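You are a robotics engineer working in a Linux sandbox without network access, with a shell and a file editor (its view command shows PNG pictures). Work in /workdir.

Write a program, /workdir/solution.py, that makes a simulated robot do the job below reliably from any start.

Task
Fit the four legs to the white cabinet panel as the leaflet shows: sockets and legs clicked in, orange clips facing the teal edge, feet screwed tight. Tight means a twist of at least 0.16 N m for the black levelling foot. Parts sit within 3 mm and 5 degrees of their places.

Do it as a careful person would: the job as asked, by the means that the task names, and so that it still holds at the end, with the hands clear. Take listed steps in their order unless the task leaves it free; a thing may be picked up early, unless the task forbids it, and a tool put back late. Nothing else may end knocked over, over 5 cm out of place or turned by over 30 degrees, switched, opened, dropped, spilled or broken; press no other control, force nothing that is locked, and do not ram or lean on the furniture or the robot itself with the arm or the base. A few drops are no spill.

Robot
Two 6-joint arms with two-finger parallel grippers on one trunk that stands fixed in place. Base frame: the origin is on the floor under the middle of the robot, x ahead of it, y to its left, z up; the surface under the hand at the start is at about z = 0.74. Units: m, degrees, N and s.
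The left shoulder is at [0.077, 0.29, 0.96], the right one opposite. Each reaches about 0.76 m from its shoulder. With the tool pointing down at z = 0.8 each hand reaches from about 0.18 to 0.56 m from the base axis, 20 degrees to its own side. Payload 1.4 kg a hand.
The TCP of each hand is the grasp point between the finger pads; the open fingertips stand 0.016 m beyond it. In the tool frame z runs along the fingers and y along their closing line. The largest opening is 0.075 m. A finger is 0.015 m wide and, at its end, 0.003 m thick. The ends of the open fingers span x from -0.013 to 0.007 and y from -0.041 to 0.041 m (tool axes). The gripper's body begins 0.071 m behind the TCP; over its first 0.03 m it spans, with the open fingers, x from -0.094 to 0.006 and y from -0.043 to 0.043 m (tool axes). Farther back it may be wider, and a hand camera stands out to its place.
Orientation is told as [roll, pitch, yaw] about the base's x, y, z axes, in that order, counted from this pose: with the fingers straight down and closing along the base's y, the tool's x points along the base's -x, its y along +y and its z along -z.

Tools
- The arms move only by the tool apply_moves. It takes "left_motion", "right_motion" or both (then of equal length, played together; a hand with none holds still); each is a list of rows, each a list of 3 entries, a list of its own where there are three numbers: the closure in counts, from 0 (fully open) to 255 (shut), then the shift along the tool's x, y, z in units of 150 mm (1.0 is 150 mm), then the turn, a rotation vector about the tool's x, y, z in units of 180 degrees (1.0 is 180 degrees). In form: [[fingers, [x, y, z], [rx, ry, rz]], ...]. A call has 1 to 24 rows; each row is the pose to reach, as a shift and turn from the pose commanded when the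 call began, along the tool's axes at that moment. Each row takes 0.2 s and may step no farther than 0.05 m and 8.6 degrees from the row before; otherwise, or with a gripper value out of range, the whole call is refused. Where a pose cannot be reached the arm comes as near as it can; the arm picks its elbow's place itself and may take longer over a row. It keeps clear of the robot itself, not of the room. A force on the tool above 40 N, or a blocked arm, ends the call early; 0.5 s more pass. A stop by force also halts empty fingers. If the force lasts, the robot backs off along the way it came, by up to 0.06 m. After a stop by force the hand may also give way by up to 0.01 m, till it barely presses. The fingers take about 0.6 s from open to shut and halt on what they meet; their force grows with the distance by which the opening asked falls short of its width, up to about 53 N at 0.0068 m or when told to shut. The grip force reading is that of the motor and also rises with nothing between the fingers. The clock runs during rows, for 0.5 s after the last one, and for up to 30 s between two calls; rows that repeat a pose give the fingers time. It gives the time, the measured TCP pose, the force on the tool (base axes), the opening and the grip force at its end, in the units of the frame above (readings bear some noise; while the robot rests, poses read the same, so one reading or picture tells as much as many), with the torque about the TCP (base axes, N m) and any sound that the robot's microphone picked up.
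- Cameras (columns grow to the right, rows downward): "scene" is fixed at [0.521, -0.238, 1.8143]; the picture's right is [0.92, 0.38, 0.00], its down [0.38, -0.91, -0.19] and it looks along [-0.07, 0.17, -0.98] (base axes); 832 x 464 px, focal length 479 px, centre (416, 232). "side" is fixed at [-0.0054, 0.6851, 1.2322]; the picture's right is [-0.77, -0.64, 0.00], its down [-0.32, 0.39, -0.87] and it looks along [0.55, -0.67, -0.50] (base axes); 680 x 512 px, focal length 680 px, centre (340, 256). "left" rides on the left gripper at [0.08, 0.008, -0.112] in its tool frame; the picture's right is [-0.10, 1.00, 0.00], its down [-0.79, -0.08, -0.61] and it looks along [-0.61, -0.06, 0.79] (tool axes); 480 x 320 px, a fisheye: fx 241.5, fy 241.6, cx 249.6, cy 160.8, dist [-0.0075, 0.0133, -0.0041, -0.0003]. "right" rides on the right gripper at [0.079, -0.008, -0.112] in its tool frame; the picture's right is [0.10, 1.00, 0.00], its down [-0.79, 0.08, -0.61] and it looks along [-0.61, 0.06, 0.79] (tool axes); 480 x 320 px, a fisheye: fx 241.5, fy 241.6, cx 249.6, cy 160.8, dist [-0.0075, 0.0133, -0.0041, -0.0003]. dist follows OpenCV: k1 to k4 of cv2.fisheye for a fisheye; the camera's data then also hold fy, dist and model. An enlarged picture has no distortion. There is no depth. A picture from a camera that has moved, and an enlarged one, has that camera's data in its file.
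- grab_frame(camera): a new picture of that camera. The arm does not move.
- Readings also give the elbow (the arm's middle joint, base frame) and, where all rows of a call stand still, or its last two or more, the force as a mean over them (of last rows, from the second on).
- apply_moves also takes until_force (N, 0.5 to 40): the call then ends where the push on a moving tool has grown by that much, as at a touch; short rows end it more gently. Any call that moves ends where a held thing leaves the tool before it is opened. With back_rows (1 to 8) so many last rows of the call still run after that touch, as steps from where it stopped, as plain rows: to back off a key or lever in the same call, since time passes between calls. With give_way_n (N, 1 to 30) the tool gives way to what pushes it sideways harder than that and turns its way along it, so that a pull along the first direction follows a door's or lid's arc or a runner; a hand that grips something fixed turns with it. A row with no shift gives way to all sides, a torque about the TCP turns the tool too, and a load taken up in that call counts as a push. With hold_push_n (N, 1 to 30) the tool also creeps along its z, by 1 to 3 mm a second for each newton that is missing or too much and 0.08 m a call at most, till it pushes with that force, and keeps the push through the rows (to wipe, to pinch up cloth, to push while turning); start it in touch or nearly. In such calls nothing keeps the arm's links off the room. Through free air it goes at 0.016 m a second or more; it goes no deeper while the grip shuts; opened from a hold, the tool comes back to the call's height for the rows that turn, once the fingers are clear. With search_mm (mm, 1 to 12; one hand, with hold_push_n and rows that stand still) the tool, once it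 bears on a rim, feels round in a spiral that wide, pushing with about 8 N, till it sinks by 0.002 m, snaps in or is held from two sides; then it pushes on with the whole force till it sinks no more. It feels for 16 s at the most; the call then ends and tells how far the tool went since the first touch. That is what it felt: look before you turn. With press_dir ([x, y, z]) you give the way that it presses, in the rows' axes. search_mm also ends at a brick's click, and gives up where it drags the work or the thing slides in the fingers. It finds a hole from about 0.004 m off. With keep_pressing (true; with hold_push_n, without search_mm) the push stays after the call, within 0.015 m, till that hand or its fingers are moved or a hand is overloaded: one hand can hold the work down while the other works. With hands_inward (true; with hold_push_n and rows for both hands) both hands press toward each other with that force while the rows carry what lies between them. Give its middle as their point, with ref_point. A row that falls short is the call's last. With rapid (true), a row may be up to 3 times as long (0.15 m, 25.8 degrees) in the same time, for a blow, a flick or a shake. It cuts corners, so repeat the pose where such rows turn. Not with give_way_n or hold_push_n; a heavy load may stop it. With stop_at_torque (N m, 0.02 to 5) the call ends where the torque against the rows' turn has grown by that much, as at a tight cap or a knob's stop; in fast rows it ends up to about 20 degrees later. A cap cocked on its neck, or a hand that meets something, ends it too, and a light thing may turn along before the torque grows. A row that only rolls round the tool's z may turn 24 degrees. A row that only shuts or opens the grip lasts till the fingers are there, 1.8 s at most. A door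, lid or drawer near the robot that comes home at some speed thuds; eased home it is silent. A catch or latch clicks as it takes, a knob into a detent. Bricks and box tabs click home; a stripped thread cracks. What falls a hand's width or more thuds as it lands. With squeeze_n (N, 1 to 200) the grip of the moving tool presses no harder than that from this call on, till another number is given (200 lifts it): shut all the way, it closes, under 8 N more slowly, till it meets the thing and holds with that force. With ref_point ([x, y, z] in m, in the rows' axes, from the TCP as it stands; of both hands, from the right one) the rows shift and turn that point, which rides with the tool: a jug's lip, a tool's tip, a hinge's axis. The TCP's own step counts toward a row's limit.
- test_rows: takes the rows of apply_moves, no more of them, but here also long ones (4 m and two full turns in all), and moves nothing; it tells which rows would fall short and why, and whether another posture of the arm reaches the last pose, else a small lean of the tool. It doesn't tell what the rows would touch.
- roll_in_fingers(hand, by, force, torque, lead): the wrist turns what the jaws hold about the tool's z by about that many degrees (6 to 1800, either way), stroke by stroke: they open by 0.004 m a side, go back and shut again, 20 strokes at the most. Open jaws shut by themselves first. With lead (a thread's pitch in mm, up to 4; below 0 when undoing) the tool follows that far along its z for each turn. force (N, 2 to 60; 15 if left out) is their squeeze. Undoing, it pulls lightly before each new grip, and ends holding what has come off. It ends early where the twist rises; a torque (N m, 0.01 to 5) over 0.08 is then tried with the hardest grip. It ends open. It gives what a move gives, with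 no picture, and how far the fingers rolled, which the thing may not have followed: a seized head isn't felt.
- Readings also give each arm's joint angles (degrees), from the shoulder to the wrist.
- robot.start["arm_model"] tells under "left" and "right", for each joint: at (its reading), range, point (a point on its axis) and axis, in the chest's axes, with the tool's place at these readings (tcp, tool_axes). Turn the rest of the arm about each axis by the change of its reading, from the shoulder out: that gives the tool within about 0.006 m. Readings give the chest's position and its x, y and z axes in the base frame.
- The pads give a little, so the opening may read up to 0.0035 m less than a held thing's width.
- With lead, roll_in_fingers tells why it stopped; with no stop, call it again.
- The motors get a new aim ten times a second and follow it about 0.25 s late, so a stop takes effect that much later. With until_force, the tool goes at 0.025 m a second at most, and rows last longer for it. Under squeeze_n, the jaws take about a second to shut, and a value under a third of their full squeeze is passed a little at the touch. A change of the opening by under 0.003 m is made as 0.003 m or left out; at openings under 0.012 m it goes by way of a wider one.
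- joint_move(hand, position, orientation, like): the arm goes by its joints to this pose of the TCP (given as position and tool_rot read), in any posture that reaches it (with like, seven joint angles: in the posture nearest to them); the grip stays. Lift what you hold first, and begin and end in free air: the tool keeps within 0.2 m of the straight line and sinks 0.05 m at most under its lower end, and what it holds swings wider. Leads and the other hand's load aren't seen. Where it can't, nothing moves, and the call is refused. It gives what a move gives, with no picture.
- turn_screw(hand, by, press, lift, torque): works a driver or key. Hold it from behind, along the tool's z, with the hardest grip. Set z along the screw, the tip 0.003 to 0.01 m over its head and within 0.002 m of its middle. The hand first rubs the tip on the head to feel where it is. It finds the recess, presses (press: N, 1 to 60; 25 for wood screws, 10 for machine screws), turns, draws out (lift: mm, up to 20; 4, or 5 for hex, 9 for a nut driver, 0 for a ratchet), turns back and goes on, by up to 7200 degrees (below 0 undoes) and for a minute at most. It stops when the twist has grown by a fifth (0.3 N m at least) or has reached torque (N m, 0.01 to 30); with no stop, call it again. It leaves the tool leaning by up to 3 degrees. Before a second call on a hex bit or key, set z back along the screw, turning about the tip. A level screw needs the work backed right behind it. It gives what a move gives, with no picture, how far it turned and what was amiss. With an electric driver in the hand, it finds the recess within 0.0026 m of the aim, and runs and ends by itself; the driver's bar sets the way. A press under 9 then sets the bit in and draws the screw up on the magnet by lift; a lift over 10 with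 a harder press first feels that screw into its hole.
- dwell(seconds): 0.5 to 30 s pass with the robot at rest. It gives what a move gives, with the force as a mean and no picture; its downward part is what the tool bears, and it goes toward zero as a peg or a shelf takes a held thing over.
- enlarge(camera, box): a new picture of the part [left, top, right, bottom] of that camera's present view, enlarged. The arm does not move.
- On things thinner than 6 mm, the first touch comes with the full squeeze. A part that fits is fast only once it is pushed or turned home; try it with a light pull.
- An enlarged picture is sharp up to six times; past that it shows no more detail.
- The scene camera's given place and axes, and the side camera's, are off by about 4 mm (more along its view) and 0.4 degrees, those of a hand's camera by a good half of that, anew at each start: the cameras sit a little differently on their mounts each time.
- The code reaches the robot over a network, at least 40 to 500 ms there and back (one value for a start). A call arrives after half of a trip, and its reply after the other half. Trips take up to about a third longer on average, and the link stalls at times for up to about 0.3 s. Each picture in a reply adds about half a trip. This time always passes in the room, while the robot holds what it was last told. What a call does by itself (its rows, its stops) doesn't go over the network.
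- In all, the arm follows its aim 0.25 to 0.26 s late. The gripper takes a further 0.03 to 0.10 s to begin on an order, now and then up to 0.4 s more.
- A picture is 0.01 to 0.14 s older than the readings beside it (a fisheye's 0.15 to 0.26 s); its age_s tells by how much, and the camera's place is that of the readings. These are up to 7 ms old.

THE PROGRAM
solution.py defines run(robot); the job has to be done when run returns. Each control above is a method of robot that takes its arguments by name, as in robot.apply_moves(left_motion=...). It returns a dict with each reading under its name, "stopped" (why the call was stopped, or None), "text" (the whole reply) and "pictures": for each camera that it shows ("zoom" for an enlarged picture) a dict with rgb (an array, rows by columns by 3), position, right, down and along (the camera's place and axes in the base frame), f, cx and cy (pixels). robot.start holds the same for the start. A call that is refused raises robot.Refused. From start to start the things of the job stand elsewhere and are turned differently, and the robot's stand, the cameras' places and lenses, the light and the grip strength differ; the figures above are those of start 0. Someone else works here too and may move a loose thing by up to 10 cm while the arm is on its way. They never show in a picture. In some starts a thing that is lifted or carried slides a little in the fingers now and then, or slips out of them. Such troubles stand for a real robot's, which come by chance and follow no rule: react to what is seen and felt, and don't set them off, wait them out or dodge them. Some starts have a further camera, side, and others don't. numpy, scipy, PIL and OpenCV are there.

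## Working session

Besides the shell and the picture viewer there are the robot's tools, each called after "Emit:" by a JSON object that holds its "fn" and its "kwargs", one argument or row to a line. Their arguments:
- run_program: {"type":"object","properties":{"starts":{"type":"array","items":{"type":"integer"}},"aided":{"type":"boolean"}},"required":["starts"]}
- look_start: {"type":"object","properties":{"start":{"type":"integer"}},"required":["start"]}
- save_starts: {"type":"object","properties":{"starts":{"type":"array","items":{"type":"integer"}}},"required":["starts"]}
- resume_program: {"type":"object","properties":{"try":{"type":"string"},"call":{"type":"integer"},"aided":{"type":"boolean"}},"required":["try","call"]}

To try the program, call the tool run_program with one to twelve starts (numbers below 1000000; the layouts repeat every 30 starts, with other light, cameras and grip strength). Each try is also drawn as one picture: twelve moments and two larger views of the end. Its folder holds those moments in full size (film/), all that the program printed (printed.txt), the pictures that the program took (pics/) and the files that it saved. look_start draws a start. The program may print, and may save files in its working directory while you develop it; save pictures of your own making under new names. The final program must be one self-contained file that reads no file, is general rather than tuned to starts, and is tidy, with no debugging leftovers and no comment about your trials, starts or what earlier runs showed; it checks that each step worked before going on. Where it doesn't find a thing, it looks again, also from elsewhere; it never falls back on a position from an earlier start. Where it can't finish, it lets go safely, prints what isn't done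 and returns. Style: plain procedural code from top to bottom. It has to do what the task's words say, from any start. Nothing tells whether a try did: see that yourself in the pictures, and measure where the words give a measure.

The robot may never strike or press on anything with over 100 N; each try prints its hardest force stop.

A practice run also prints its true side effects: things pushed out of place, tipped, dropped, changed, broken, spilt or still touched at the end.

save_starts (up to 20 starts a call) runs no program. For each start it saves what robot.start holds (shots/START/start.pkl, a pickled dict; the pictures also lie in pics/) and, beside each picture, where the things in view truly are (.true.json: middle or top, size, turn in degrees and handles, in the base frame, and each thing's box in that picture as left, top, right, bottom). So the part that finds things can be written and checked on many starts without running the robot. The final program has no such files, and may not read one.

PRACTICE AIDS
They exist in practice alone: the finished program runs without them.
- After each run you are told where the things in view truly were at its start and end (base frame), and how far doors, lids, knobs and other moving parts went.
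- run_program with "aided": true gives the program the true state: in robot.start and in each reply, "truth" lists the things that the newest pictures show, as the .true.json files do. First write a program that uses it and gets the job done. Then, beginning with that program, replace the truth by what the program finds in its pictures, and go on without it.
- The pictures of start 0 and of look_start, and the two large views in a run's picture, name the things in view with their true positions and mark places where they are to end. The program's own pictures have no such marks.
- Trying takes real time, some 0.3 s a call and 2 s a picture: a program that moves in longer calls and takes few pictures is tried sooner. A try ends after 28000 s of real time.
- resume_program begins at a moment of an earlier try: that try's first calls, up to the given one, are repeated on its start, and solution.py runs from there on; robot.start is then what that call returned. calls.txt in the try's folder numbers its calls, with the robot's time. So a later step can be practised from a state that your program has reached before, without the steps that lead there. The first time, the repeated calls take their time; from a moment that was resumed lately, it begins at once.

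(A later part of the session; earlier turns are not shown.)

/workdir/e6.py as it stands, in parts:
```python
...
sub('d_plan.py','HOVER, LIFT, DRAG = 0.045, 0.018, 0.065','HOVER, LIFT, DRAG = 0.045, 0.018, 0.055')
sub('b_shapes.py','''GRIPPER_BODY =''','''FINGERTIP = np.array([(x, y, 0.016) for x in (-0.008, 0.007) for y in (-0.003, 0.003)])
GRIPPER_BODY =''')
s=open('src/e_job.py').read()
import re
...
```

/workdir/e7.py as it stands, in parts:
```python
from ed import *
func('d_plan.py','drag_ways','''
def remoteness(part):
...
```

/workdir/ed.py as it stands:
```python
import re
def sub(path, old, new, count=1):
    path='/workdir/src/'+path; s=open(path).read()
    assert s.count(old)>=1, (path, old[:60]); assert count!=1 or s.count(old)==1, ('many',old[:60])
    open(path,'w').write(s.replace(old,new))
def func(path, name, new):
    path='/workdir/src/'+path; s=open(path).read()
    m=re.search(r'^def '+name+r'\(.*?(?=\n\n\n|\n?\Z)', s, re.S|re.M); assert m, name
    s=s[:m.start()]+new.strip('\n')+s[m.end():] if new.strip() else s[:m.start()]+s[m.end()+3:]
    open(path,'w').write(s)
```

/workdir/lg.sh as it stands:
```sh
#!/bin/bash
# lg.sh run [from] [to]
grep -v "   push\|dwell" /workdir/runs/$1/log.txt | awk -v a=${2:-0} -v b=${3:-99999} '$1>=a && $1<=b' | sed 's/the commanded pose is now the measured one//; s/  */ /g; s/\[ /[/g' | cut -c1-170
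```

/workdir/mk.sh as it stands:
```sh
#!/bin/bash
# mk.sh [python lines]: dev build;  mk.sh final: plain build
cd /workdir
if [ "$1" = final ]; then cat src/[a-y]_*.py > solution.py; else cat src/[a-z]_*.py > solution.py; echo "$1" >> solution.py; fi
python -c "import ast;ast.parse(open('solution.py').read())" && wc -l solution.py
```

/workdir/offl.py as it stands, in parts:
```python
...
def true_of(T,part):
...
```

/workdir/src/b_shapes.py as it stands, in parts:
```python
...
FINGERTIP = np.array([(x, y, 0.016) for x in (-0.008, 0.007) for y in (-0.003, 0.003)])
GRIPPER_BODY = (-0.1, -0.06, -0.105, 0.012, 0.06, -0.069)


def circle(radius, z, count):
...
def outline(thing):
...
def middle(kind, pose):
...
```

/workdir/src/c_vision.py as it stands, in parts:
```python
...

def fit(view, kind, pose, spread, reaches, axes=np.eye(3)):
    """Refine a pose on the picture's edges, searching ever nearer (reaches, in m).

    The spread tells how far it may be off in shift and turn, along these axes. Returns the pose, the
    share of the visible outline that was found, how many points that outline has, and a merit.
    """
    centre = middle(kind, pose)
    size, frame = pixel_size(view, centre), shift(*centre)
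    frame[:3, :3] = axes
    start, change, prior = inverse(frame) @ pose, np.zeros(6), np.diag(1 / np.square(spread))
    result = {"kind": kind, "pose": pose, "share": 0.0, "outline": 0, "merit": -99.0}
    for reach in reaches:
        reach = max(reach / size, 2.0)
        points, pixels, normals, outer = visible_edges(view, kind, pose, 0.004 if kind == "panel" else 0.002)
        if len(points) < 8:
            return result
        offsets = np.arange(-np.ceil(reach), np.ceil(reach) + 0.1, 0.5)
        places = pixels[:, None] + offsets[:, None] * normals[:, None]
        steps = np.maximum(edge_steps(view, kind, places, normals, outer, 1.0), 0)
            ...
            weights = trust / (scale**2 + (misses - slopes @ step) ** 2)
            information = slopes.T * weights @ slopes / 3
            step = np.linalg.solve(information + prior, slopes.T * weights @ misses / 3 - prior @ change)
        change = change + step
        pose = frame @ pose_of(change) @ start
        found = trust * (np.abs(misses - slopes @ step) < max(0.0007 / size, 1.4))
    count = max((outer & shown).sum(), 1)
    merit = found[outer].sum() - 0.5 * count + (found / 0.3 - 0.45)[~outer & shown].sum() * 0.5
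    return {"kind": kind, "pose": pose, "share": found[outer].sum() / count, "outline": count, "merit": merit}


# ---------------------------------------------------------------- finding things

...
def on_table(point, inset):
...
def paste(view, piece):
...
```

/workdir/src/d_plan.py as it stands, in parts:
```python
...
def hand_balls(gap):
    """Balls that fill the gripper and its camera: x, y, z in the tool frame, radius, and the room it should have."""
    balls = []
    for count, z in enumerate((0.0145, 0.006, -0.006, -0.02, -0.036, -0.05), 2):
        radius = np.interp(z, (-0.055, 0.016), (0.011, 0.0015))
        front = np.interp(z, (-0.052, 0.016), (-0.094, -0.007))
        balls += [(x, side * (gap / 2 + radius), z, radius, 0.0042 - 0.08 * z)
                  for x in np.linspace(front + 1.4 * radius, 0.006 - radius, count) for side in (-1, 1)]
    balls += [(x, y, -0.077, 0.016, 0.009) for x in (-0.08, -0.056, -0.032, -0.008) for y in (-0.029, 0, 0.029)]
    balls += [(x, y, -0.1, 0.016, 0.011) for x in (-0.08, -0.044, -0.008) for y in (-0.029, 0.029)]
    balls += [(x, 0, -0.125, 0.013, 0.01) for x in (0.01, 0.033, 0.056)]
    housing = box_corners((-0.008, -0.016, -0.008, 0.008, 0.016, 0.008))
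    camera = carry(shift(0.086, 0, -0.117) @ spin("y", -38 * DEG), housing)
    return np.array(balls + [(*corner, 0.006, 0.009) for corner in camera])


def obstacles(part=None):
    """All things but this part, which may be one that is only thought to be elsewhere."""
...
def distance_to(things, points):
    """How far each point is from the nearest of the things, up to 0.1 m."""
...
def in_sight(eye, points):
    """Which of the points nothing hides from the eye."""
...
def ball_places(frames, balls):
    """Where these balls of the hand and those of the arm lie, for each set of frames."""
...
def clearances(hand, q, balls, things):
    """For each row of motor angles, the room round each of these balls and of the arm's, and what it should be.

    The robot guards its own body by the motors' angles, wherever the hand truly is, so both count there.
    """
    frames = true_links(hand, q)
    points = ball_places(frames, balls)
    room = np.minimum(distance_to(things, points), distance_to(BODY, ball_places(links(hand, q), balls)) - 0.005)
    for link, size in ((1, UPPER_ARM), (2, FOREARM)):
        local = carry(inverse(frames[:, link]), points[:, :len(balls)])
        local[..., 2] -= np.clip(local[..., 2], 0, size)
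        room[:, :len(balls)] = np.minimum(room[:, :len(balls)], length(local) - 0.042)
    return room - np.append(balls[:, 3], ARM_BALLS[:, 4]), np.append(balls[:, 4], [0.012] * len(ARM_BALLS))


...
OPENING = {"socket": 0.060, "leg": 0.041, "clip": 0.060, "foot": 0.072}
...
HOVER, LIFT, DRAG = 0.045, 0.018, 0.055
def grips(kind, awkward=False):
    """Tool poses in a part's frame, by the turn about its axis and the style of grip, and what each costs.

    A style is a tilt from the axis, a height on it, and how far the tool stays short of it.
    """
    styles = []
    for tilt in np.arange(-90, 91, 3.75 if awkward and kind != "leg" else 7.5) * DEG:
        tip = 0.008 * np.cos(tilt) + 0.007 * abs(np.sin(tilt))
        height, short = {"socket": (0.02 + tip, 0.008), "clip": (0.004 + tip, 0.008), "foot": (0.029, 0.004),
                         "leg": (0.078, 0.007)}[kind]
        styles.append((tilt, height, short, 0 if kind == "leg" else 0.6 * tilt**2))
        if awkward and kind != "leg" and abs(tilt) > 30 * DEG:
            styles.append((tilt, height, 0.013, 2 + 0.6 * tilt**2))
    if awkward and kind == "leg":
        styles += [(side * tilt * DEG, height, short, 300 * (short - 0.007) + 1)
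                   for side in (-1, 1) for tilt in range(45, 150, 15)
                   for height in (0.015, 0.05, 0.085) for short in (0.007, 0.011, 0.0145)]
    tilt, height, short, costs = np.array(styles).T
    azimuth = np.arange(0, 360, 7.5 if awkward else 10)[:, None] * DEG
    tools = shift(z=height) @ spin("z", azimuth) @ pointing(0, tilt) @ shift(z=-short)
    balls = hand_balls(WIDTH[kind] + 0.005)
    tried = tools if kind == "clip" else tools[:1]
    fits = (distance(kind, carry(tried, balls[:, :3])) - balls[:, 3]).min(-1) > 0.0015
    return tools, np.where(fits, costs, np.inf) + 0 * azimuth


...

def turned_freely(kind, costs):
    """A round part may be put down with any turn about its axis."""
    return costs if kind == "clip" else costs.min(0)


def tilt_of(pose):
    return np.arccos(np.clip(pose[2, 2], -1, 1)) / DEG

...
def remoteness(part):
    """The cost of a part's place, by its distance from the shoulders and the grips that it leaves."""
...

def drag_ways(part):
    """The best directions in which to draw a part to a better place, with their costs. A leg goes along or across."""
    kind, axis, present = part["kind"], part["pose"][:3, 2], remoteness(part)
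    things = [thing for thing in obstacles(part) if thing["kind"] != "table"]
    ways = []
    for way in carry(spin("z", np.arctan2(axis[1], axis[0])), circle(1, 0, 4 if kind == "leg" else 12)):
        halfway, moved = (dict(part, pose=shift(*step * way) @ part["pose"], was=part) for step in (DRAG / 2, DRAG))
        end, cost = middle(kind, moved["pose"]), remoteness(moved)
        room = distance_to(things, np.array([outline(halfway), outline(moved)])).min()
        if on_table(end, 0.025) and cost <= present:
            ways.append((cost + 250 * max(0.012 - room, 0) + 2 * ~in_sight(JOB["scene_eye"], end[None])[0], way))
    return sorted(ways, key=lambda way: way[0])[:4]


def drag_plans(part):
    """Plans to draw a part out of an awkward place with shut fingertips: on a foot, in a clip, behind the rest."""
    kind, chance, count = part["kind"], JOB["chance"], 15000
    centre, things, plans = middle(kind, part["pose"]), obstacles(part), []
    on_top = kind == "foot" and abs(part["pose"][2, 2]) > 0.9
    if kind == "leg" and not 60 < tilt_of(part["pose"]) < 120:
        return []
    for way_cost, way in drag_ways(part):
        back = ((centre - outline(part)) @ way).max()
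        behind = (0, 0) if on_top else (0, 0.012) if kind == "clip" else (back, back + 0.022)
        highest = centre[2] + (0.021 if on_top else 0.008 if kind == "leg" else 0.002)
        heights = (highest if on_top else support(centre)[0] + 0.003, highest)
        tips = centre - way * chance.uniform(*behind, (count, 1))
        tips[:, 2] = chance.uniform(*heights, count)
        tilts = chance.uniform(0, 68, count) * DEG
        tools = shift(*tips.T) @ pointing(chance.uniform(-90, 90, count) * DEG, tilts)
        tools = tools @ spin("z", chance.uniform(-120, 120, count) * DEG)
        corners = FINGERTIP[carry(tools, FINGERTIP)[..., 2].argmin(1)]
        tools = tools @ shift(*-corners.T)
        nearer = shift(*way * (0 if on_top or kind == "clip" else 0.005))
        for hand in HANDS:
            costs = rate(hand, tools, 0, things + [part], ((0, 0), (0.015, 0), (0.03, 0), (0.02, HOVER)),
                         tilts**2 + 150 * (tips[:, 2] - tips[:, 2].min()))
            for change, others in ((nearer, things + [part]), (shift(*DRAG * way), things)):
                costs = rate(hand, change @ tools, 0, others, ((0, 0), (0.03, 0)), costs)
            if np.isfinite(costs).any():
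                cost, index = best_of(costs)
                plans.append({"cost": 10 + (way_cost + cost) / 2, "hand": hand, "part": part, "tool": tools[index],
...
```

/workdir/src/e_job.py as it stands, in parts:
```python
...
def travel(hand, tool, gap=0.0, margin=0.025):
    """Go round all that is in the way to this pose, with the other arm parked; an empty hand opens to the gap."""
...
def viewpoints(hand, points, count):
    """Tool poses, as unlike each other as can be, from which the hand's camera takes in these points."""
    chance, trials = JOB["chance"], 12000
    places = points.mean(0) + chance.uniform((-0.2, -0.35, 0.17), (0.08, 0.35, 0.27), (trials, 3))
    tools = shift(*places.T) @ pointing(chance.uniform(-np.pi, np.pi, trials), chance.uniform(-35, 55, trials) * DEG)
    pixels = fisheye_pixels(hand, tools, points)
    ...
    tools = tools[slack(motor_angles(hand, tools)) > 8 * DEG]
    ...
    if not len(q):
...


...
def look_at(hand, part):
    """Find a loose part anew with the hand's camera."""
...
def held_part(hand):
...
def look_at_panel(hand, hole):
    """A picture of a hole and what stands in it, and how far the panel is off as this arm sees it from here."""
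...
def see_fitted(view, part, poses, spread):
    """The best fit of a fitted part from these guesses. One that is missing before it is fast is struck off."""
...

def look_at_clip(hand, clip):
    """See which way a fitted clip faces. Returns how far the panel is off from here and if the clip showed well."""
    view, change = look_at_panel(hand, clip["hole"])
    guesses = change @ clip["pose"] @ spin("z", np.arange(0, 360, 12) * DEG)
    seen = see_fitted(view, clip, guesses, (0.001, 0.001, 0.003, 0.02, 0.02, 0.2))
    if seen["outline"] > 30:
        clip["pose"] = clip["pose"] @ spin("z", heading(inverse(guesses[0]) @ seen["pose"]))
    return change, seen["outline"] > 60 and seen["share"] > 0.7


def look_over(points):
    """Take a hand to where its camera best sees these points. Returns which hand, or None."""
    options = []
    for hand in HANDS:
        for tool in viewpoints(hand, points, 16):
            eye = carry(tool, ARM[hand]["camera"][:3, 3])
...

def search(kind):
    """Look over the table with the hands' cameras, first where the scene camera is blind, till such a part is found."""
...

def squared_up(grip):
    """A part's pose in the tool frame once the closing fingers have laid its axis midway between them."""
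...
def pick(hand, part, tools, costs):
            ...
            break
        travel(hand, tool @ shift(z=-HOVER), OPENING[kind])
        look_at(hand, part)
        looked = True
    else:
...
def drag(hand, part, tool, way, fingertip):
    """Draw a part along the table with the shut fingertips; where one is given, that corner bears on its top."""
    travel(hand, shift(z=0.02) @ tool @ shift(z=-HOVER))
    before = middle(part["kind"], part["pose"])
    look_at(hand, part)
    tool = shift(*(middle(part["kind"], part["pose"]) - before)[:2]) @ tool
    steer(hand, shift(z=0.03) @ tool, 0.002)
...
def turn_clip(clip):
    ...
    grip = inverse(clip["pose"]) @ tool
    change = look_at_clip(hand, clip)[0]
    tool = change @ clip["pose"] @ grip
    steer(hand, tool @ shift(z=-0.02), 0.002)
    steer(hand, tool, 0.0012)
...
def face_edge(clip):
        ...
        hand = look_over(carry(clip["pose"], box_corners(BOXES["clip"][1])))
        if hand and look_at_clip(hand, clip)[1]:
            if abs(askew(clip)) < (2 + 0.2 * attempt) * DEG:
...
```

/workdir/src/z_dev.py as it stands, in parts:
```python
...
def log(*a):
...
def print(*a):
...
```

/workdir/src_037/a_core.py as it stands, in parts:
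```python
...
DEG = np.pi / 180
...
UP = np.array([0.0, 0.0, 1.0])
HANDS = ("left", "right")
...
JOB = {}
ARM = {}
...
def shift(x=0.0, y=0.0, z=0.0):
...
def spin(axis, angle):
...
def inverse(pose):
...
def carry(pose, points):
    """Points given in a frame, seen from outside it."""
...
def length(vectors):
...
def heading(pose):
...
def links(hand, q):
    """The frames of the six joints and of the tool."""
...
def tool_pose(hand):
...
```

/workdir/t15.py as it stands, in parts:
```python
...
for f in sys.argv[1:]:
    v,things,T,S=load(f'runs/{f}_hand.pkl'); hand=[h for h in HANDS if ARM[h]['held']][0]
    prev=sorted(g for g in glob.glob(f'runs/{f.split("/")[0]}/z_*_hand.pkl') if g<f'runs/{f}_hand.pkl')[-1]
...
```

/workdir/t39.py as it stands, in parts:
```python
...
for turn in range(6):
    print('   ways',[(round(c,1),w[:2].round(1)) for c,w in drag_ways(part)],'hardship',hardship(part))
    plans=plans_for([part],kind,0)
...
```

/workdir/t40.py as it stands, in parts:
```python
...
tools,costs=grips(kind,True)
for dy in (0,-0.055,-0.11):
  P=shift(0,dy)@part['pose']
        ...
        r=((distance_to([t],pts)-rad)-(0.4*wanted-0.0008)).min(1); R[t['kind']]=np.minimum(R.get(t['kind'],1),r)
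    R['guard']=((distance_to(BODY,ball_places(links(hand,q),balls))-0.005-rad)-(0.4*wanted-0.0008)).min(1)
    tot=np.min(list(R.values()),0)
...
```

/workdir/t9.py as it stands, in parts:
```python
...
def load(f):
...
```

View /workdir/v/a.png

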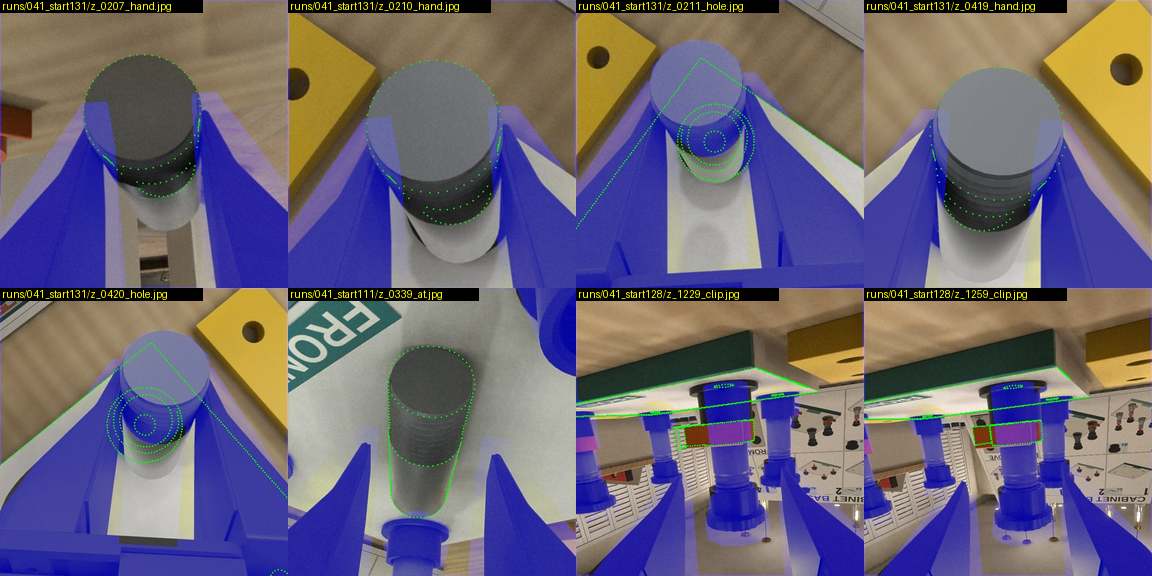

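```bash
cd /workdir && cat > t42.py <<'E'
import re,glob,sys,collections
rows=[]
for f in sorted(sum([glob.glob(f'runs/{r}_*/log.txt') for r in sys.argv[1:]],[])):
    L=open(f).read().split('\n'); kind=None; cur=None
    for l in L:
        m=re.search(r"STEP \('(\w+)'",l)
        if m: kind=m.group(1)
        if kind!='leg': continue
        m=re.search(r'in_hand share ([\d.]+) found (\d+).*tilt (\d+)/(\d+)',l)
        if m: ih=(float(m.group(1)),int(m.group(2)),int(m.group(3)),int(m.group(4)))
        m=re.search(r'at_hole share ([\d.]+) found (\d+).*socket ([\d.]+) (\d+)',l)
        if m: cur=dict(f=f[5:-8],n=l.split()[0],ih=ih,panel=int(m.group(2)),sock=(float(m.group(3)),int(m.group(4))),pecks=0,ok=False,tilt=None); rows.append(cur)
        m=re.search(r'enters (\w+).*tilt (\d+)',l)
        if m and cur: cur['pecks']+=1; cur['tilt']=int(m.group(2))
        if 'sinks True' in l and cur: cur['ok']=True
for r in sorted([r for r in rows if r['tilt'] is not None],key=lambda r:r['tilt']): print(r['tilt'],r['f'],r['n'],r['ih'],r['panel'],r['sock'],r['pecks'],'' if r['ok'] else 'FAIL')
E
python t42.py 037 041
```

```text
36 037_start74 313 (1.0, 32, 1, 2) 40 (1.0, 26) 1 
37 037_start74 378 (1.0, 31, 1, 1) 39 (1.0, 26) 1 
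37 037_start85 224 (0.03, 38, 1, 0) 33 (1.0, 19) 1 
37 037_start85 434 (1.0, 30, 0, 1) 47 (0.94, 18) 1 
37 037_start86 406 (1.0, 27, 0, 2) 38 (1.0, 21) 1 
37 041_start130 346 (0.0, 34, 1, 2) 49 (0.78, 9) 1 
37 041_start132 300 (1.0, 30, 0, 2) 32 (1.0, 19) 1 
38 037_start125 440 (0.92, 36, 2, 3) 27 (1.0, 27) 1 
38 037_start127 228 (1.0, 26, 1, 0) 53 (1.0, 16) 1 
38 037_start86 348 (1.0, 26, 1, 1) 34 (0.94, 18) 1 
38 041_start128 476 (1.0, 35, 1, 1) 46 (0.95, 22) 1 
38 041_start132 354 (0.0, 34, 0, 1) 38 (1.0, 12) 1 
39 037_start125 509 (0.97, 36, 1, 6) 32 (0.96, 24) 5 FAIL
39 037_start125 548 (0.94, 36, 0, 7) 38 (1.0, 24) 1 
39 041_start131 239 (1.0, 33, 1, 7) 22 (1.0, 25) 5 FAIL
39 041_start131 278 (0.97, 33, 0, 7) 32 (0.83, 23) 1 
39 041_start157 451 (0.99, 33, 1, 1) 29 (1.0, 25) 2 
45 041_start131 320 (0.8, 41, 1, 16) 9 (0.1, 42) 5 FAIL
45 041_start131 360 (0.82, 38, 1, 16) 19 (0.13, 43) 8 FAIL
46 037_start86 284 (1.0, 32, 1, 1) 27 (1.0, 31) 1 
46 041_start131 420 (0.85, 38, 1, 16) 18 (0.08, 41) 11 FAIL
47 037_start77 416 (1.0, 36, 1, 1) 28 (1.0, 45) 1 
48 037_start98 577 (1.0, 50, 1, 1) 23 (1.0, 41) 1 
53 037_start85 316 (1.0, 64, 1, 1) 8 (1.0, 31) 1 
53 041_start111 239 (0.99, 71, 1, 1) 21 (1.0, 40) 1 
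54 041_start111 197 (1.0, 68, 1, 1) 23 (1.0, 39) 1 
54 041_start111 360 (0.89, 72, 1, 1) 11 (1.0, 40) 1 
54 041_start132 203 (0.98, 66, 2, 1) 24 (1.0, 33) 1 
61 041_start130 250 (0.92, 65, 1, 1) 5 (1.0, 38) 1 
61 041_start131 529 (0.82, 64, 1, 1) 10 (1.0, 38) 1 
64 037_start98 330 (0.97, 101, 1, 2) 62 (1.0, 74) 1 
66 037_start127 471 (0.96, 102, 1, 1) 71 (0.99, 72) 1 
66 037_start77 290 (0.96, 104, 1, 1) 33 (0.98, 94) 1 
67 037_start125 224 (1.0, 91, 1, 1) 63 (1.0, 71) 1 
67 037_start77 246 (1.0, 72, 1, 1) 11 (1.0, 40) 1 
67 037_start86 243 (0.99, 69, 1, 2) 1 (1.0, 27) 1 
67 041_start111 279 (0.89, 64, 1, 1) 1 (1.0, 30) 1 
68 037_start127 430 (0.98, 62, 1, 1) 12 (1.0, 39) 1 
68 037_start77 356 (0.99, 103, 2, 4) 37 (0.99, 92) 1 
68 037_start98 447 (0.95, 62, 1, 1) 1 (0.74, 23) 1 
69 041_start128 417 (1.0, 65, 2, 2) 1 (0.3, 29) 1 
73 037_start74 201 (0.95, 98, 2, 0) 23 (0.94, 70) 1 
74 037_start125 321 (0.96, 99, 0, 3) 64 (0.93, 67) 8 FAIL
74 037_start127 271 (0.98, 102, 0, 3) 31 (0.98, 95) 5 FAIL
74 037_start127 301 (0.98, 109, 1, 4) 99 (0.98, 88) 8 FAIL
74 037_start127 346 (0.91, 103, 0, 4) 31 (1.0, 92) 11 FAIL
74 037_start85 360 (0.95, 104, 1, 2) 54 (0.96, 75) 3 
75 037_start125 285 (0.97, 99, 0, 3) 21 (0.94, 69) 5 FAIL
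75 037_start125 373 (0.95, 98, 1, 4) 56 (0.97, 89) 1 
75 037_start74 244 (0.95, 102, 1, 3) 34 (0.96, 76) 4 
75 041_start130 208 (0.92, 99, 0, 1) 78 (0.91, 75) 1 
75 041_start157 268 (0.96, 104, 1, 1) 65 (0.97, 88) 1 
76 041_start128 329 (0.92, 109, 0, 0) 83 (0.94, 84) 1 
76 041_start128 371 (0.91, 107, 1, 1) 71 (0.97, 90) 1 
76 041_start132 239 (0.82, 97, 1, 0) 41 (0.95, 85) 1 
77 041_start130 290 (0.95, 67, 2, 1) 1 (1.0, 12) 1 
77 041_start131 626 (0.78, 64, 1, 1) 1 (1.0, 2) 1 
77 041_start157 312 (0.95, 85, 1, 1) 69 (0.92, 75) 1 
85 041_start131 571 (0.91, 94, 1, 1) 123 (0.9, 72) 1 
```

```bash
cd /workdir && cat > t43.py <<'E'
from t9 import *
src=open('src/c_vision.py').read()
a=src.index('def fit('); b=src.index('# ---------------------------------------------------------------- finding things')
exec(src[a:b].replace('"merit": merit}','"merit": merit, "inner": (found / 0.3)[~outer & shown].sum(), "ninner": (~outer & shown).sum()}').replace('"merit": -99.0}','"merit": -99.0,"inner":0,"ninner":0}'))
for f in sys.argv[1:]:
    v,things,T,S=load(f'runs/{f}_hand.pkl'); hand=[h for h in HANDS if ARM[h]['held']][0]
    part,tool=held_part(hand),tool_pose(hand); kind,grip=part['kind'],ARM[hand]['held']['grip']
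    spread = np.array([0.004, 0.001, 0.004, 0.02, 0.04, 0.02])
    guesses = [tool @ shift(x, 0, z) @ spin("y", swing * DEG) @ grip for swing in range(-24, 25, 6) for x, z in ((0, 0), (-0.007, 0), (0.007, 0), (0, -0.007), (0, 0.007))]
    F=[fit(v, kind, g, spread, (0.004, 0.003, 0.002, 0.002, 0.001, 0.001), tool[:3, :3]) for g in guesses]
    F.sort(key=lambda r:-r['share']); print(f); seen=[]
    for r in F:
        t,e=true_of(T,r)
        if any(length(e-s)<0.002 for s in seen): continue
        seen.append(e)
        print(f"   share {r['share']:.2f} n {r['outline']} inner {r['inner']:.0f}/{r['ninner']} merit {r['merit']:.0f} err {(e-S['off'])*1000} tilt {tilt_of(r['pose']):.0f}/{t['tilt']}")
        if len(seen)>4: break
E
ls runs/041_start131/*hand.pkl | sed -n 9,20p; python t43.py 041_start131/z_0207 041_start131/z_0210 041_start131/z_0238 041_start131/z_0419 037_start125/z_0508 037_start85/z_0223 041_start130/z_0345
```

```text
runs/041_start131/z_0207_hand.pkl
runs/041_start131/z_0210_hand.pkl
runs/041_start131/z_0213_hand.pkl
runs/041_start131/z_0236_hand.pkl
runs/041_start131/z_0238_hand.pkl
runs/041_start131/z_0277_hand.pkl
runs/041_start131/z_0316_hand.pkl
runs/041_start131/z_0319_hand.pkl
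runs/041_start131/z_0359_hand.pkl
runs/041_start131/z_0419_hand.pkl
runs/041_start131/z_0501_hand.pkl
runs/041_start131/z_0526_hand.pkl
041_start131/z_0207
   share 0.92 n 38 inner 12/21 merit 17 err [-1.  -3.4 -5.5] tilt 79/90
   share 0.92 n 31 inner 0/0 merit 13 err [ -0.3  -1.3 -23.3] tilt 62/90
   share 0.91 n 41 inner 19/22 merit 21 err [ 0.3  0.7 -7.5] tilt 80/90
   share 0.89 n 38 inner 13/17 merit 17 err [-2.5 -7.7 -3.5] tilt 78/90
   share 0.87 n 31 inner 0/0 merit 12 err [ -1.6  -4.8 -14.3] tilt 68/90
041_start131/z_0210
   share 0.96 n 68 inner 25/25 merit 38 err [-2.9 -0.7 -6. ] tilt 11/11
   share 0.96 n 66 inner 15/25 merit 32 err [-3.1 -1.1 -3.9] tilt 11/11
   share 0.87 n 41 inner 19/23 merit 20 err [ 2.1  4.1 -4. ] tilt 1/11
   share 0.85 n 31 inner 0/0 merit 11 err [ 8.9  9.7 -2.3] tilt 11/11
   share 0.84 n 30 inner 0/0 merit 10 err [11.6 11.7  2. ] tilt 17/11
041_start131/z_0238
   share 1.00 n 36 inner 17/23 merit 21 err [-3.  -1.1 -4.7] tilt 7/7
   share 1.00 n 33 inner 0/1 merit 16 err [-1.8  0.2  6.1] tilt 1/7
   share 1.00 n 25 inner 0/0 merit 12 err [1.5 3.3 7.2] tilt 6/7
   share 1.00 n 25 inner 0/0 merit 12 err [4.8 6.7 7.8] tilt 11/7
   share 1.00 n 33 inner 0/0 merit 16 err [6.3 8.9 8.3] tilt 15/7
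041_start131/z_0419
   share 0.88 n 33 inner 0/0 merit 12 err [ 17.9 -17.3   8.7] tilt 20/16
   share 0.87 n 29 inner 0/0 merit 11 err [ 16.5 -15.8   7.8] tilt 18/16
   share 0.86 n 30 inner 0/0 merit 11 err [ 14.2 -13.8   1.8] tilt 12/16
   share 0.86 n 29 inner 0/0 merit 10 err [ 12.8 -12.1   6.2] tilt 11/16
   share 0.85 n 38 inner 17/22 merit 17 err [ 6.6 -6.2  3.7] tilt 1/16
037_start125/z_0508
   share 1.00 n 38 inner 21/23 merit 24 err [-2.3 -4.  -1.5] tilt 5/6
   share 1.00 n 39 inner 13/24 merit 21 err [-2.2 -3.5 -4.8] tilt 6/6
   share 0.94 n 35 inner 3/4 merit 16 err [-2.  -1.6  5.2] tilt 1/6
   share 0.89 n 27 inner 0/0 merit 11 err [-2.3  2.4  7.5] tilt 6/6
   share 0.89 n 27 inner 0/0 merit 10 err [-2.4  7.6  9. ] tilt 12/6
037_start85/z_0223
   share 1.00 n 25 inner 0/0 merit 12 err [ 1.9  0.4 -4.2] tilt 1/0
   share 1.00 n 24 inner 0/0 merit 12 err [ 2.  -4.4 -4.1] tilt 6/0
   share 1.00 n 30 inner 0/0 merit 15 err [ 2.  -7.9 -3.7] tilt 10/0
   share 0.97 n 29 inner 6/14 merit 13 err [1.  6.2 2. ] tilt 5/0
   share 0.93 n 27 inner 0/0 merit 12 err [ 1.8 -6.9  0.9] tilt 10/0
041_start130/z_0345
   share 1.00 n 23 inner 0/0 merit 12 err [-0.5 -1.5  0.1] tilt 1/2
   share 1.00 n 23 inner 0/0 merit 12 err [-2.6  2.7  0.4] tilt 5/2
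   share 1.00 n 26 inner 0/0 merit 13 err [-3.2  4.8  0.8] tilt 8/2
   share 0.96 n 26 inner 0/0 merit 12 err [ 1.1 -4.3  0.5] tilt 4/2
   share 0.83 n 29 inner 4/4 merit 11 err [ 1.4 -4.4 -2.4] tilt 5/2
```

```bash
cd /workdir && python - <<'E'
from ed import *
sub('d_plan.py','ball_places(links(hand, q), balls)) - 0.005)','ball_places(links(hand, q), balls)) - 0.003)')
sub('d_plan.py','''        styles.append((tilt, height, short, 0 if kind == "leg" else 0.6 * tilt**2))
''','''        end_on = abs(tilt - CAMERA_TILT) < 13 * DEG
        styles.append((tilt, height, short, 4 * end_on if kind == "leg" else 0.6 * tilt**2))
''')
sub('d_plan.py','''    A style is a tilt from the axis, a height on it, and how far the tool stays short of it.
''','''    A style is a tilt from the axis, a height on it, and how far the tool stays short of it. A leg that the
    hand's camera sees end on hides its own lower end.
''')
sub('d_plan.py','spin("y", -38 * DEG), housing)','spin("y", -CAMERA_TILT), housing)')
sub('b_shapes.py','''GRIPPER_BODY = (-0.1, -0.06, -0.105, 0.012, 0.06, -0.069)
''','''GRIPPER_BODY = (-0.1, -0.06, -0.105, 0.012, 0.06, -0.069)
CAMERA_TILT = 38 * DEG
''')
func('d_plan.py','turned_freely','''
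def turned_freely(kind, costs):
    """A round part may be put down with any turn about its axis; a clip should have leeway to either side."""
    if kind == "clip":
        return costs + np.isinf(np.roll(costs, 1, 0)) + np.isinf(np.roll(costs, -1, 0))
    return costs.min(0)
''')
func('d_plan.py','drag_ways','''
def drag_ways(part):
    """The best directions in which to push a part to a better place, with their costs and the side to push from.

    A leg rolls across; pushed on its end, it also follows the fingertips somewhat aslant.
    """
    kind, axis, present = part["kind"], part["pose"][:3, 2], remoteness(part)
    things = [thing for thing in obstacles(part) if thing["kind"] != "table"]
    ways = []
    for turn in (0, 25, 90, 155, 180, 205, 270, 335) if kind == "leg" else range(0, 360, 30):
        turns = np.array([turn, 90 * round(turn / 90) if kind == "leg" else turn])
        way, side = spin("z", np.arctan2(axis[1], axis[0]) + turns * DEG)[:, :3, 0]
        halfway, moved = (dict(part, pose=shift(*step * way) @ part["pose"], was=part) for step in (DRAG / 2, DRAG))
        end, cost = middle(kind, moved["pose"]), remoteness(moved)
        room = distance_to(things, np.array([outline(halfway), outline(moved)])).min()
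        if on_table(end, 0.025) and cost <= present:
            cost += 250 * max(0.012 - room, 0) + 2 * ~in_sight(JOB["scene_eye"], end[None])[0]
            ways.append((cost + 2 * length(way - side), way, side))
    return sorted(ways, key=lambda way: way[0])[:4]
''')
sub('d_plan.py','''    for way_cost, way in drag_ways(part):
        back = ((centre - outline(part)) @ way).max()''','''    for way_cost, way, side in drag_ways(part):
        back = ((centre - outline(part)) @ side).max()''')
sub('d_plan.py','tips = centre - way * chance.uniform','tips = centre - side * chance.uniform')
sub('d_plan.py','nearer = shift(*way * (0','nearer = shift(*side * (0')

sub('e_job.py','''    places = points.mean(0) + chance.uniform((-0.2, -0.35, 0.17), (0.08, 0.35, 0.27), (trials, 3))
''','''    centre = np.maximum(points.mean(0), (0.27, -1, 0))
    places = centre + chance.uniform((-0.2, -0.35, 0.17), (0.08, 0.35, 0.27), (trials, 3))
''')
func('e_job.py','look_at_clip','''
def look_at_clip(hand, clip):
    """See which way a fitted clip faces. Returns whether it showed well enough."""
    view, change = look_at_panel(hand, clip["hole"])
    guesses = change @ clip["pose"] @ spin("z", np.arange(0, 360, 12) * DEG)
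    seen = see_fitted(view, clip, guesses, (0.001, 0.001, 0.003, 0.02, 0.02, 0.2))
    if seen["outline"] < 60 or seen["share"] < 0.7:
        return False
    clip["pose"] = clip["pose"] @ spin("z", heading(inverse(guesses[0]) @ seen["pose"]))
    return True
''')
sub('e_job.py','''    change = look_at_clip(hand, clip)[0]
    tool = change @ clip["pose"] @ grip
''','''    change = look_at_panel(hand, clip["hole"])[1]
    tool = change @ tool
''')
sub('e_job.py','if hand and look_at_clip(hand, clip)[1]:','if hand and look_at_clip(hand, clip):')
sub('e_job.py','''def look_over(points):
    """Take a hand to where its camera best sees these points. Returns which hand, or None."""
    options = []
    for hand in HANDS:
''','''def look_over(points, hands=HANDS):
    """Take a hand to where its camera best sees these points. Returns which hand, or None."""
    options = []
    for hand in hands:
''')
sub('e_job.py','''def squared_up(grip):''','''def approach(hand, part, tool, gap):
    """Go to this pose near a loose part and find the part anew; if it is hidden from there, look on the way."""
    points = outline(part)
    hidden = in_sight(carry(tool, ARM[hand]["camera"][:3, 3]), points + 0.012 * UP).mean() < 0.6
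    if hidden and look_over(points, [hand]):
        look_at(hand, part)
    travel(hand, tool, gap)
    if not hidden:
        look_at(hand, part)


def squared_up(grip):''')
sub('e_job.py','''        travel(hand, tool @ shift(z=-HOVER), OPENING[kind])
        look_at(hand, part)
''','''        approach(hand, part, tool @ shift(z=-HOVER), OPENING[kind])
''')
sub('e_job.py','''    travel(hand, shift(z=0.02) @ tool @ shift(z=-HOVER))
    before = middle(part["kind"], part["pose"])
    look_at(hand, part)
''','''    before = middle(part["kind"], part["pose"])
    approach(hand, part, shift(z=0.02) @ tool @ shift(z=-HOVER), 0)
''')
E
sed -i 's/for c,w in drag_ways/for c,w,_ in drag_ways/' t38.py t39.py
python t39.py runs/041_start157/s_0191.pkl '(0.18,0.1)'; python t39.py runs/041_start111/s_0306.pkl '(0.2,-0.4)'; python t39.py runs/041_start130/s_0576.pkl '(0.18,-0.17)'; python t39.py runs/037_start98/s_0201.pkl '(0.73,0.03)'
```

```text
leg [0.182 0.099 0.755] [ 0.003 -1.     0.007] [array([ 0.005,  0.002, -0.   ])]
   ways [(np.float64(6.1), array([0.4, 0.9])), (np.float64(6.9), array([ 0.4, -0.9])), (np.float64(7.6), array([1., 0.])), (np.float64(12.0), array([ 0., -1.]))] hardship inf
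   right 19.7 [0.182 0.099] drag [0.42  0.908] z [ 0.023 -0.002 -1.   ]
   ways [(np.float64(6.1), array([1., 0.])), (np.float64(8.5), array([0.4, 0.9])), (np.float64(9.2), array([ 0.4, -0.9]))] hardship 5.243222823872308
   left 9.6 [0.205 0.149] stage [ 0.36 -0.03]
leg [ 0.205 -0.4    0.756] [-0.681  0.733  0.01 ] [array([ 0.004, -0.001, -0.   ])]
   ways [(np.float64(4.9), array([0.7, 0.7])), (np.float64(14.8), array([ 0.9, -0.4]))] hardship inf
   none
foot [ 0.182 -0.17   0.757] [-0.05  -0.003  0.999] [array([-0.004,  0.01 , -0.   ])]
   ways [(np.float64(0.2), array([ 0.9, -0.4])), (np.float64(2.0), array([ 0.6, -0.8]))] hardship 1.6079309926547896
   left 2.3 [ 0.182 -0.17 ] 
leg [0.733 0.001 0.755] [-0.027  1.    -0.009] [array([0., 0., 0.])]
   ways [(np.float64(20.5), array([-0.4,  0.9])), (np.float64(20.5), array([-0.4, -0.9])), (np.float64(20.6), array([-0.,  1.])), (np.float64(20.8), array([ 0., -1.]))] hardship inf
   right 21.6 [0.733 0.001] drag [-0.447  0.895] z [ 0.733  0.164 -0.66 ]
   ways [(np.float64(13.4), array([-0.,  1.])), (np.float64(13.6), array([-1., -0.])), (np.float64(16.0), array([-0.4,  0.9])), (np.float64(25.2), array([-0.4, -0.9]))] hardship inf
   right 19.0 [0.709 0.05 ] drag [-0.027  1.   ] z [ 0.748  0.41  -0.523]
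   ways [(np.float64(11.9), array([-1., -0.])), (np.float64(12.9), array([-0.4,  0.9])), (np.float64(14.4), array([-0.,  1.])), (np.float64(17.9), array([-0.4, -0.9]))] hardship 6.972471360108253
   left 12.0 [0.707 0.105] stage [0.56 0.17]
```

```bash
cd /workdir && sed -i 's/for dy in (0,-0.055,-0.11)/for dy in (0,)/; s/-0.005-rad/-0.003-rad/; s/\[:2\]:$/[:4]:/' t40.py && python t40.py runs/041_start111/s_0306.pkl '(0.2,-0.4)' 2>&1 | tail -9; python - <<'E'
from PIL import Image
im=Image.open('/workdir/runs/041_start111/z_0306_survey.jpg'); print(im.size)
im.resize((im.size[0]//2,im.size[1]//2)).save('/workdir/v/a.png')
E
```

```text
0 left 77 z [ 0.067 -0.897 -0.437] x [-0.895  0.139 -0.424] q [-71.  79.  54. -14.  14. -55.] {'table': -9.3, 'beam': -15.5, 'foot': -16.1, 'guard': -8.6} true-motor [ -9.483 -23.582   5.992]
0 left 77 z [ 0.067 -0.897 -0.437] x [-0.895  0.139 -0.424] q [-69.  89.  32.  -2.  16. -54.] {'table': -6.3, 'beam': -8.6, 'foot': -16.9, 'guard': -7.0} true-motor [ -9.556 -23.029   5.49 ]
0 left 77 z [ 0.067 -0.897 -0.437] x [-0.895  0.139 -0.424] q [-71.  78.  57. -15.  14. -55.] {'table': -7.5, 'beam': -17.2, 'foot': -15.9, 'guard': -10.3} true-motor [ -9.464 -23.651   6.063]
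0 left 77 z [ 0.067 -0.897 -0.437] x [-0.895  0.139 -0.424] q [-69.  92.  27.   1.  16. -54.] {'table': -7.8, 'beam': -7.1, 'foot': -18.4, 'guard': -5.5} true-motor [ -9.59  -22.925   5.416]
0 right 1147 z [-0.451 -0.409 -0.793] x [-0.681  0.733  0.01 ] q [ -9.  36. 125.  51.  28.  47.] {'table': -0.2, 'cabinet': 1.4} true-motor [ -0.708 -19.809 -10.758]
0 right 1147 z [-0.536 -0.133 -0.834] x [-0.561  0.794  0.233] q [-15.  36. 126.  54.  15.  43.] {'table': 1.1, 'cabinet': -0.7, 'guard': 4.8} true-motor [ -2.053 -22.011 -13.617]
0 right 1147 z [-0.612 -0.205 -0.764] x [-0.541  0.813  0.215] q [-12.  41. 121.  59.  19.  49.] {'table': -1.2, 'cabinet': 5.8, 'foot': 2.6, 'guard': 4.9} true-motor [ -2.994 -20.492 -15.09 ]
0 right 1147 z [-0.536 -0.133 -0.834] x [-0.561  0.794  0.233] q [-15.  37. 126.  53.  15.  43.] {'table': -1.9, 'cabinet': -1.1, 'guard': 3.5} true-motor [ -2.016 -22.091 -13.635]
(1858, 1036)
```

View /workdir/v/a.png

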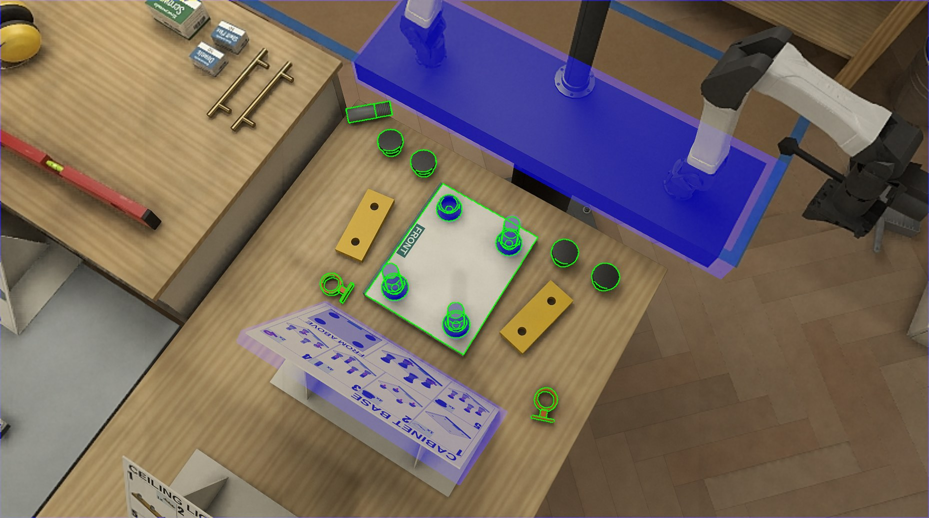

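```bash
cd /workdir && ls runs/041_start157/state_019* runs/041_start130/state_057*; ./mk.sh 'DEV.update(resume="/workdir/runs/041_start157/state_0191.pkl", stop=330)'
```

```text
runs/041_start130/state_0576.pkl
runs/041_start157/state_0191.pkl
2181 solution.py
```

Emit:
{"fn": "resume_program", "kwargs": {
  "try": "041_start157",
  "call": 191,
  "aided": true
}}

```text
start 157: the program ran to its end; ended at 865 s after 184 calls; force stops 0; side effects: none; picture: runs/042_start157/film.png
truly, at the start (base frame, m): white cabinet panel middle [0.352, -0.03, 0.749], turned -90.0 degrees; orange plinth clip middle [0.453, 0.297, 0.748], turned 124.0 degrees; orange plinth clip middle [0.511, -0.32, 0.748], turned 141.0 degrees; black leg socket middle [0.431, 0.185, 0.764], turned -88.0 degrees; grey cabinet leg middle [0.178, 0.095, 0.756], turned -166.0 degrees; black levelling foot middle [0.258, 0.184, 0.757], turned -73.0 degrees; black leg socket middle [0.611, -0.301, 0.76], turned -156.0 degrees; grey cabinet leg middle [0.512, -0.211, 0.756], turned 4.0 degrees; black levelling foot middle [0.309, -0.365, 0.757], turned -91.0 degrees; black leg socket middle [0.581, 0.3, 0.76], turned 131.0 degrees; grey cabinet leg middle [0.268, 0.363, 0.756], turned -155.0 degrees; black levelling foot middle [0.228, 0.272, 0.757], turned -94.0 degrees; black leg socket middle [0.276, -0.285, 0.76], turned -34.0 degrees; grey cabinet leg middle [0.195, -0.357, 0.756], turned 166.0 degrees; black levelling foot middle [0.185, -0.25, 0.757], turned -132.0 degrees; socket rack middle [0.375, -0.238, 0.748], turned -93.0 degrees
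truly, at the end (base frame, m): white cabinet panel middle [0.351, -0.028, 0.749], turned -91.0 degrees; orange plinth clip middle [0.453, 0.297, 0.748], turned 124.0 degrees; orange plinth clip middle [0.511, -0.32, 0.748], turned 141.0 degrees; black leg socket middle [0.43, 0.076, 0.766], turned 142.0 degrees; grey cabinet leg middle [0.18, 0.115, 0.756], turned 6.0 degrees; black levelling foot middle [0.258, 0.184, 0.757], turned -73.0 degrees; black leg socket middle [0.278, -0.132, 0.766], turned -72.0 degrees; grey cabinet leg middle [0.428, -0.134, 0.813], turned -129.0 degrees; black levelling foot middle [0.309, -0.365, 0.757], turned -91.0 degrees; black leg socket middle [0.28, 0.078, 0.766], turned 99.0 degrees; grey cabinet leg middle [0.43, 0.076, 0.813], turned 99.0 degrees; black levelling foot middle [0.228, 0.272, 0.757], turned -94.0 degrees; black leg socket middle [0.428, -0.134, 0.766], turned 18.0 degrees; grey cabinet leg middle [0.28, 0.078, 0.813], turned 59.0 degrees; black levelling foot middle [0.185, -0.25, 0.757], turned -132.0 degrees; shelf pin box middle [0.224, -0.668, 0.903], turned -86.0 degrees
```

```bash
cd /workdir && ./lg.sh 042_start157 | head -60
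```

```text
196 survey ccffffllll panel [360. -25.8] -180.0 off [5. 4.2 0. ]
196 STEP ('leg', 0) t 271
196 plan right 19.7 [181.9 99.3 755.4] tilt 90 drag [4.2 9.1] tool tilt 1
199 look_at share 0.65 found 157 moved [0.7 2.1 -2.4] 1deg err[-0.3 2.1 -3. ] tilt 90/90
217 survey ccffffllll panel [360. -25.8] -180.0 off [5. 4.2 0. ]
217 plan left 1.3 [272.4 367. 755.8] tilt 87 
220 look_at share 0.92 found 151 moved [-0.6 0.7 0.6] 2deg err[-1.2 0.5 0.4] tilt 88/90
226 shut 0.0312 tilt 14
229 in_hand share 0.92 found 98 moved [-0.7 0.6 -1. ] [-0.1 0.7 0.4] err[-0.9 -0.2 1.3] tilt 89/90
231 in_hand share 0.94 found 99 moved [0.4 -0.5 0.4] [-0. -0. 0.] err[-1.5 -0.9 0.6] tilt 1/1
232 at_hole share 1.00 found 87 moved [-2.6 -0.3 1.2] [0.1 -0.2 -0.2] | socket 0.96 92 top [-0.3 -1.6 0.3] tilt 0.2
236 enters True [0.5 -0.3 -5.2] tilt 76
237 sinks True [0.2 -1.1 2. ]
243 at_hole share 1.00 found 95 moved [1.2 -0.1 -0.3] [-0.1 0. -0.1] | leg 0.89 151 top [0.4 -0.5 2.5] tilt 0.3
249 ! ['heard: snap']
249 pressed [-1.6 0.2 -1.2] tilt 0
259 survey ccfffflll panel [360. -25.7] -180.0 off [5. 4.3 0. ]
259 STEP ('leg', 1) t 382
259 plan right 1.2 [517.7 -205.6 755.4] tilt 88 
263 look_at share 0.88 found 150 moved [0.6 -1.5 -0.2] 0deg err[1.3 -0.4 -0.8] tilt 88/90
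267 shut 0.0312 tilt 13
270 in_hand share 0.93 found 101 moved [-0.3 1.1 -0.1] [0.1 1.7 -0.5] err[0.6 1.4 0.2] tilt 89/90
273 in_hand share 0.92 found 99 moved [-0.1 0.1 -2.1] [0. 0.9 -0. ] err[3.9 0.4 -1.8] tilt 2/2
274 at_hole share 1.00 found 74 moved [-0.1 -2. -0.1] [-0.3 -0.1 -0.4] | socket 0.95 78 top [-1.6 0.1 -0.8] tilt 0.3
279 enters True [1. -0.1 -5.2] tilt 78
280 sinks True [-0. 0.9 8.4]
286 at_hole share 1.00 found 55 moved [0.2 1.3 0.3] [-0.1 -0.1 0.2] | leg 0.95 149 top [1. -2.5 4.3] tilt 2.2
293 ! ['heard: snap']
293 pressed [-1.7 0. -1.7] tilt 0
302 survey ccffffls panel [360. -25.8] -180.0 off [5. 4.2 0. ]
302 STEP ('leg', 2) t 461
302 plan right 8.0 [201. -353.3 756.2] tilt 89 stage [360. -130.]
305 look_at share 0.80 found 155 moved [2.1 -2. -1.4] 2deg err[3.1 -2.4 -1.1] tilt 91/90
311 shut 0.0304 tilt 27
316 in_hand share 0.87 found 77 moved [-0.1 1.9 0.2] [-0.1 0.6 -0.2] err[1.3 3.4 -1.6] tilt 91/90
321 plan left 0.7 [360. -80. 774.] tilt 90 
328 look_at share 0.73 found 122 moved [-11.7 -2.8 1.1] 1deg err[-1.7 0.1 1.1] tilt 90/90
331 shut 0.0308 tilt 45
334 in_hand share 0.96 found 32 moved [4.8 0.3 -1.7] [0.7 5.2 0.6] err[0.2 5.1 -0.4] tilt 84/89
337 in_hand share 0.97 found 34 moved [1.4 -1.1 -2.6] [0.3 0.4 0.2] err[0.3 -1.2 7.9] tilt 0/6
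338 at_hole share 1.00 found 30 moved [0.6 0.5 -0.1] [-0. -0. 0.2] | socket 1.00 26 top [-0.4 -0.4 0.1] tilt 0.4
345 enters False [0.1 -2.4 1.1] tilt 40
352 enters False [0. -1.7 -1.3] tilt 40
355 enters True [-1.3 0.1 -7.3] tilt 40
356 sinks True [-0.6 -2.7 9.5]
362 at_hole share 1.00 found 80 moved [0. 2.6 0.1] [-0. 0.1 -0.6] | leg 0.93 149 top [2.7 0.1 5. ] tilt 2.2
366 ! ['heard: snap']
366 pressed [-1.9 0.1 -0.7] tilt 0
375 survey ccffffl panel [359.8 -23.9] 179.5 off [5.8 4.2 0. ]
375 STEP ('leg', 3) t 613
375 END t 613
```

```bash
cd /workdir && python - <<'E'
from ed import *
sub('d_plan.py','abs(tilt - CAMERA_TILT)','abs(tilt + CAMERA_TILT)')
from PIL import Image
ims=[Image.open(f'runs/042_start157/z_{n}_survey.jpg').crop((600,200,1050,560)) for n in ('0196','0217','0302')]
W=Image.new('RGB',(450*3,360*2))
for i,im in enumerate(ims): W.paste(im,(450*i,0))
W.paste(Image.open('runs/042_start157/z_0199_at.jpg').resize((360,360)),(0,360))
W.save('v/a.png')
E
sed -n 1,32p runs/042_start157/calls.txt | cut -c1-200; ls runs/042_start157/film
```

```text
1 2.2 s joint_move
2 4.6 s joint_move
3 5.0 s grab_frame
4 8.0 s enlarge
5 8.6 s enlarge
6 9.4 s enlarge
7 10.1 s enlarge
8 19.1 s apply_moves
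9 24.9 s apply_moves
10 28.0 s apply_moves
11 28.4 s enlarge
12 34.1 s apply_moves
13 34.6 s enlarge
14 40.8 s apply_moves
15 45.0 s apply_moves
16 45.4 s enlarge
17 51.6 s apply_moves
18 53.9 s apply_moves
19 54.4 s enlarge
20 58.4 s apply_moves
21 58.8 s enlarge
22 63.5 s apply_moves
23 64.0 s enlarge
24 66.8 s apply_moves
25 67.4 s enlarge
26 71.7 s apply_moves
27 72.1 s enlarge
28 76.2 s apply_moves
29 76.7 s enlarge
30 79.6 s apply_moves
31 80.0 s enlarge
32 85.3 s apply_moves
00_0s.png
01_41s.png
02_85s.png
03_118s.png
04_174s.png
05_252s.png
06_349s.png
07_474s.png
08_598s.png
09_694s.png
10_816s.png
11_865s.png
```

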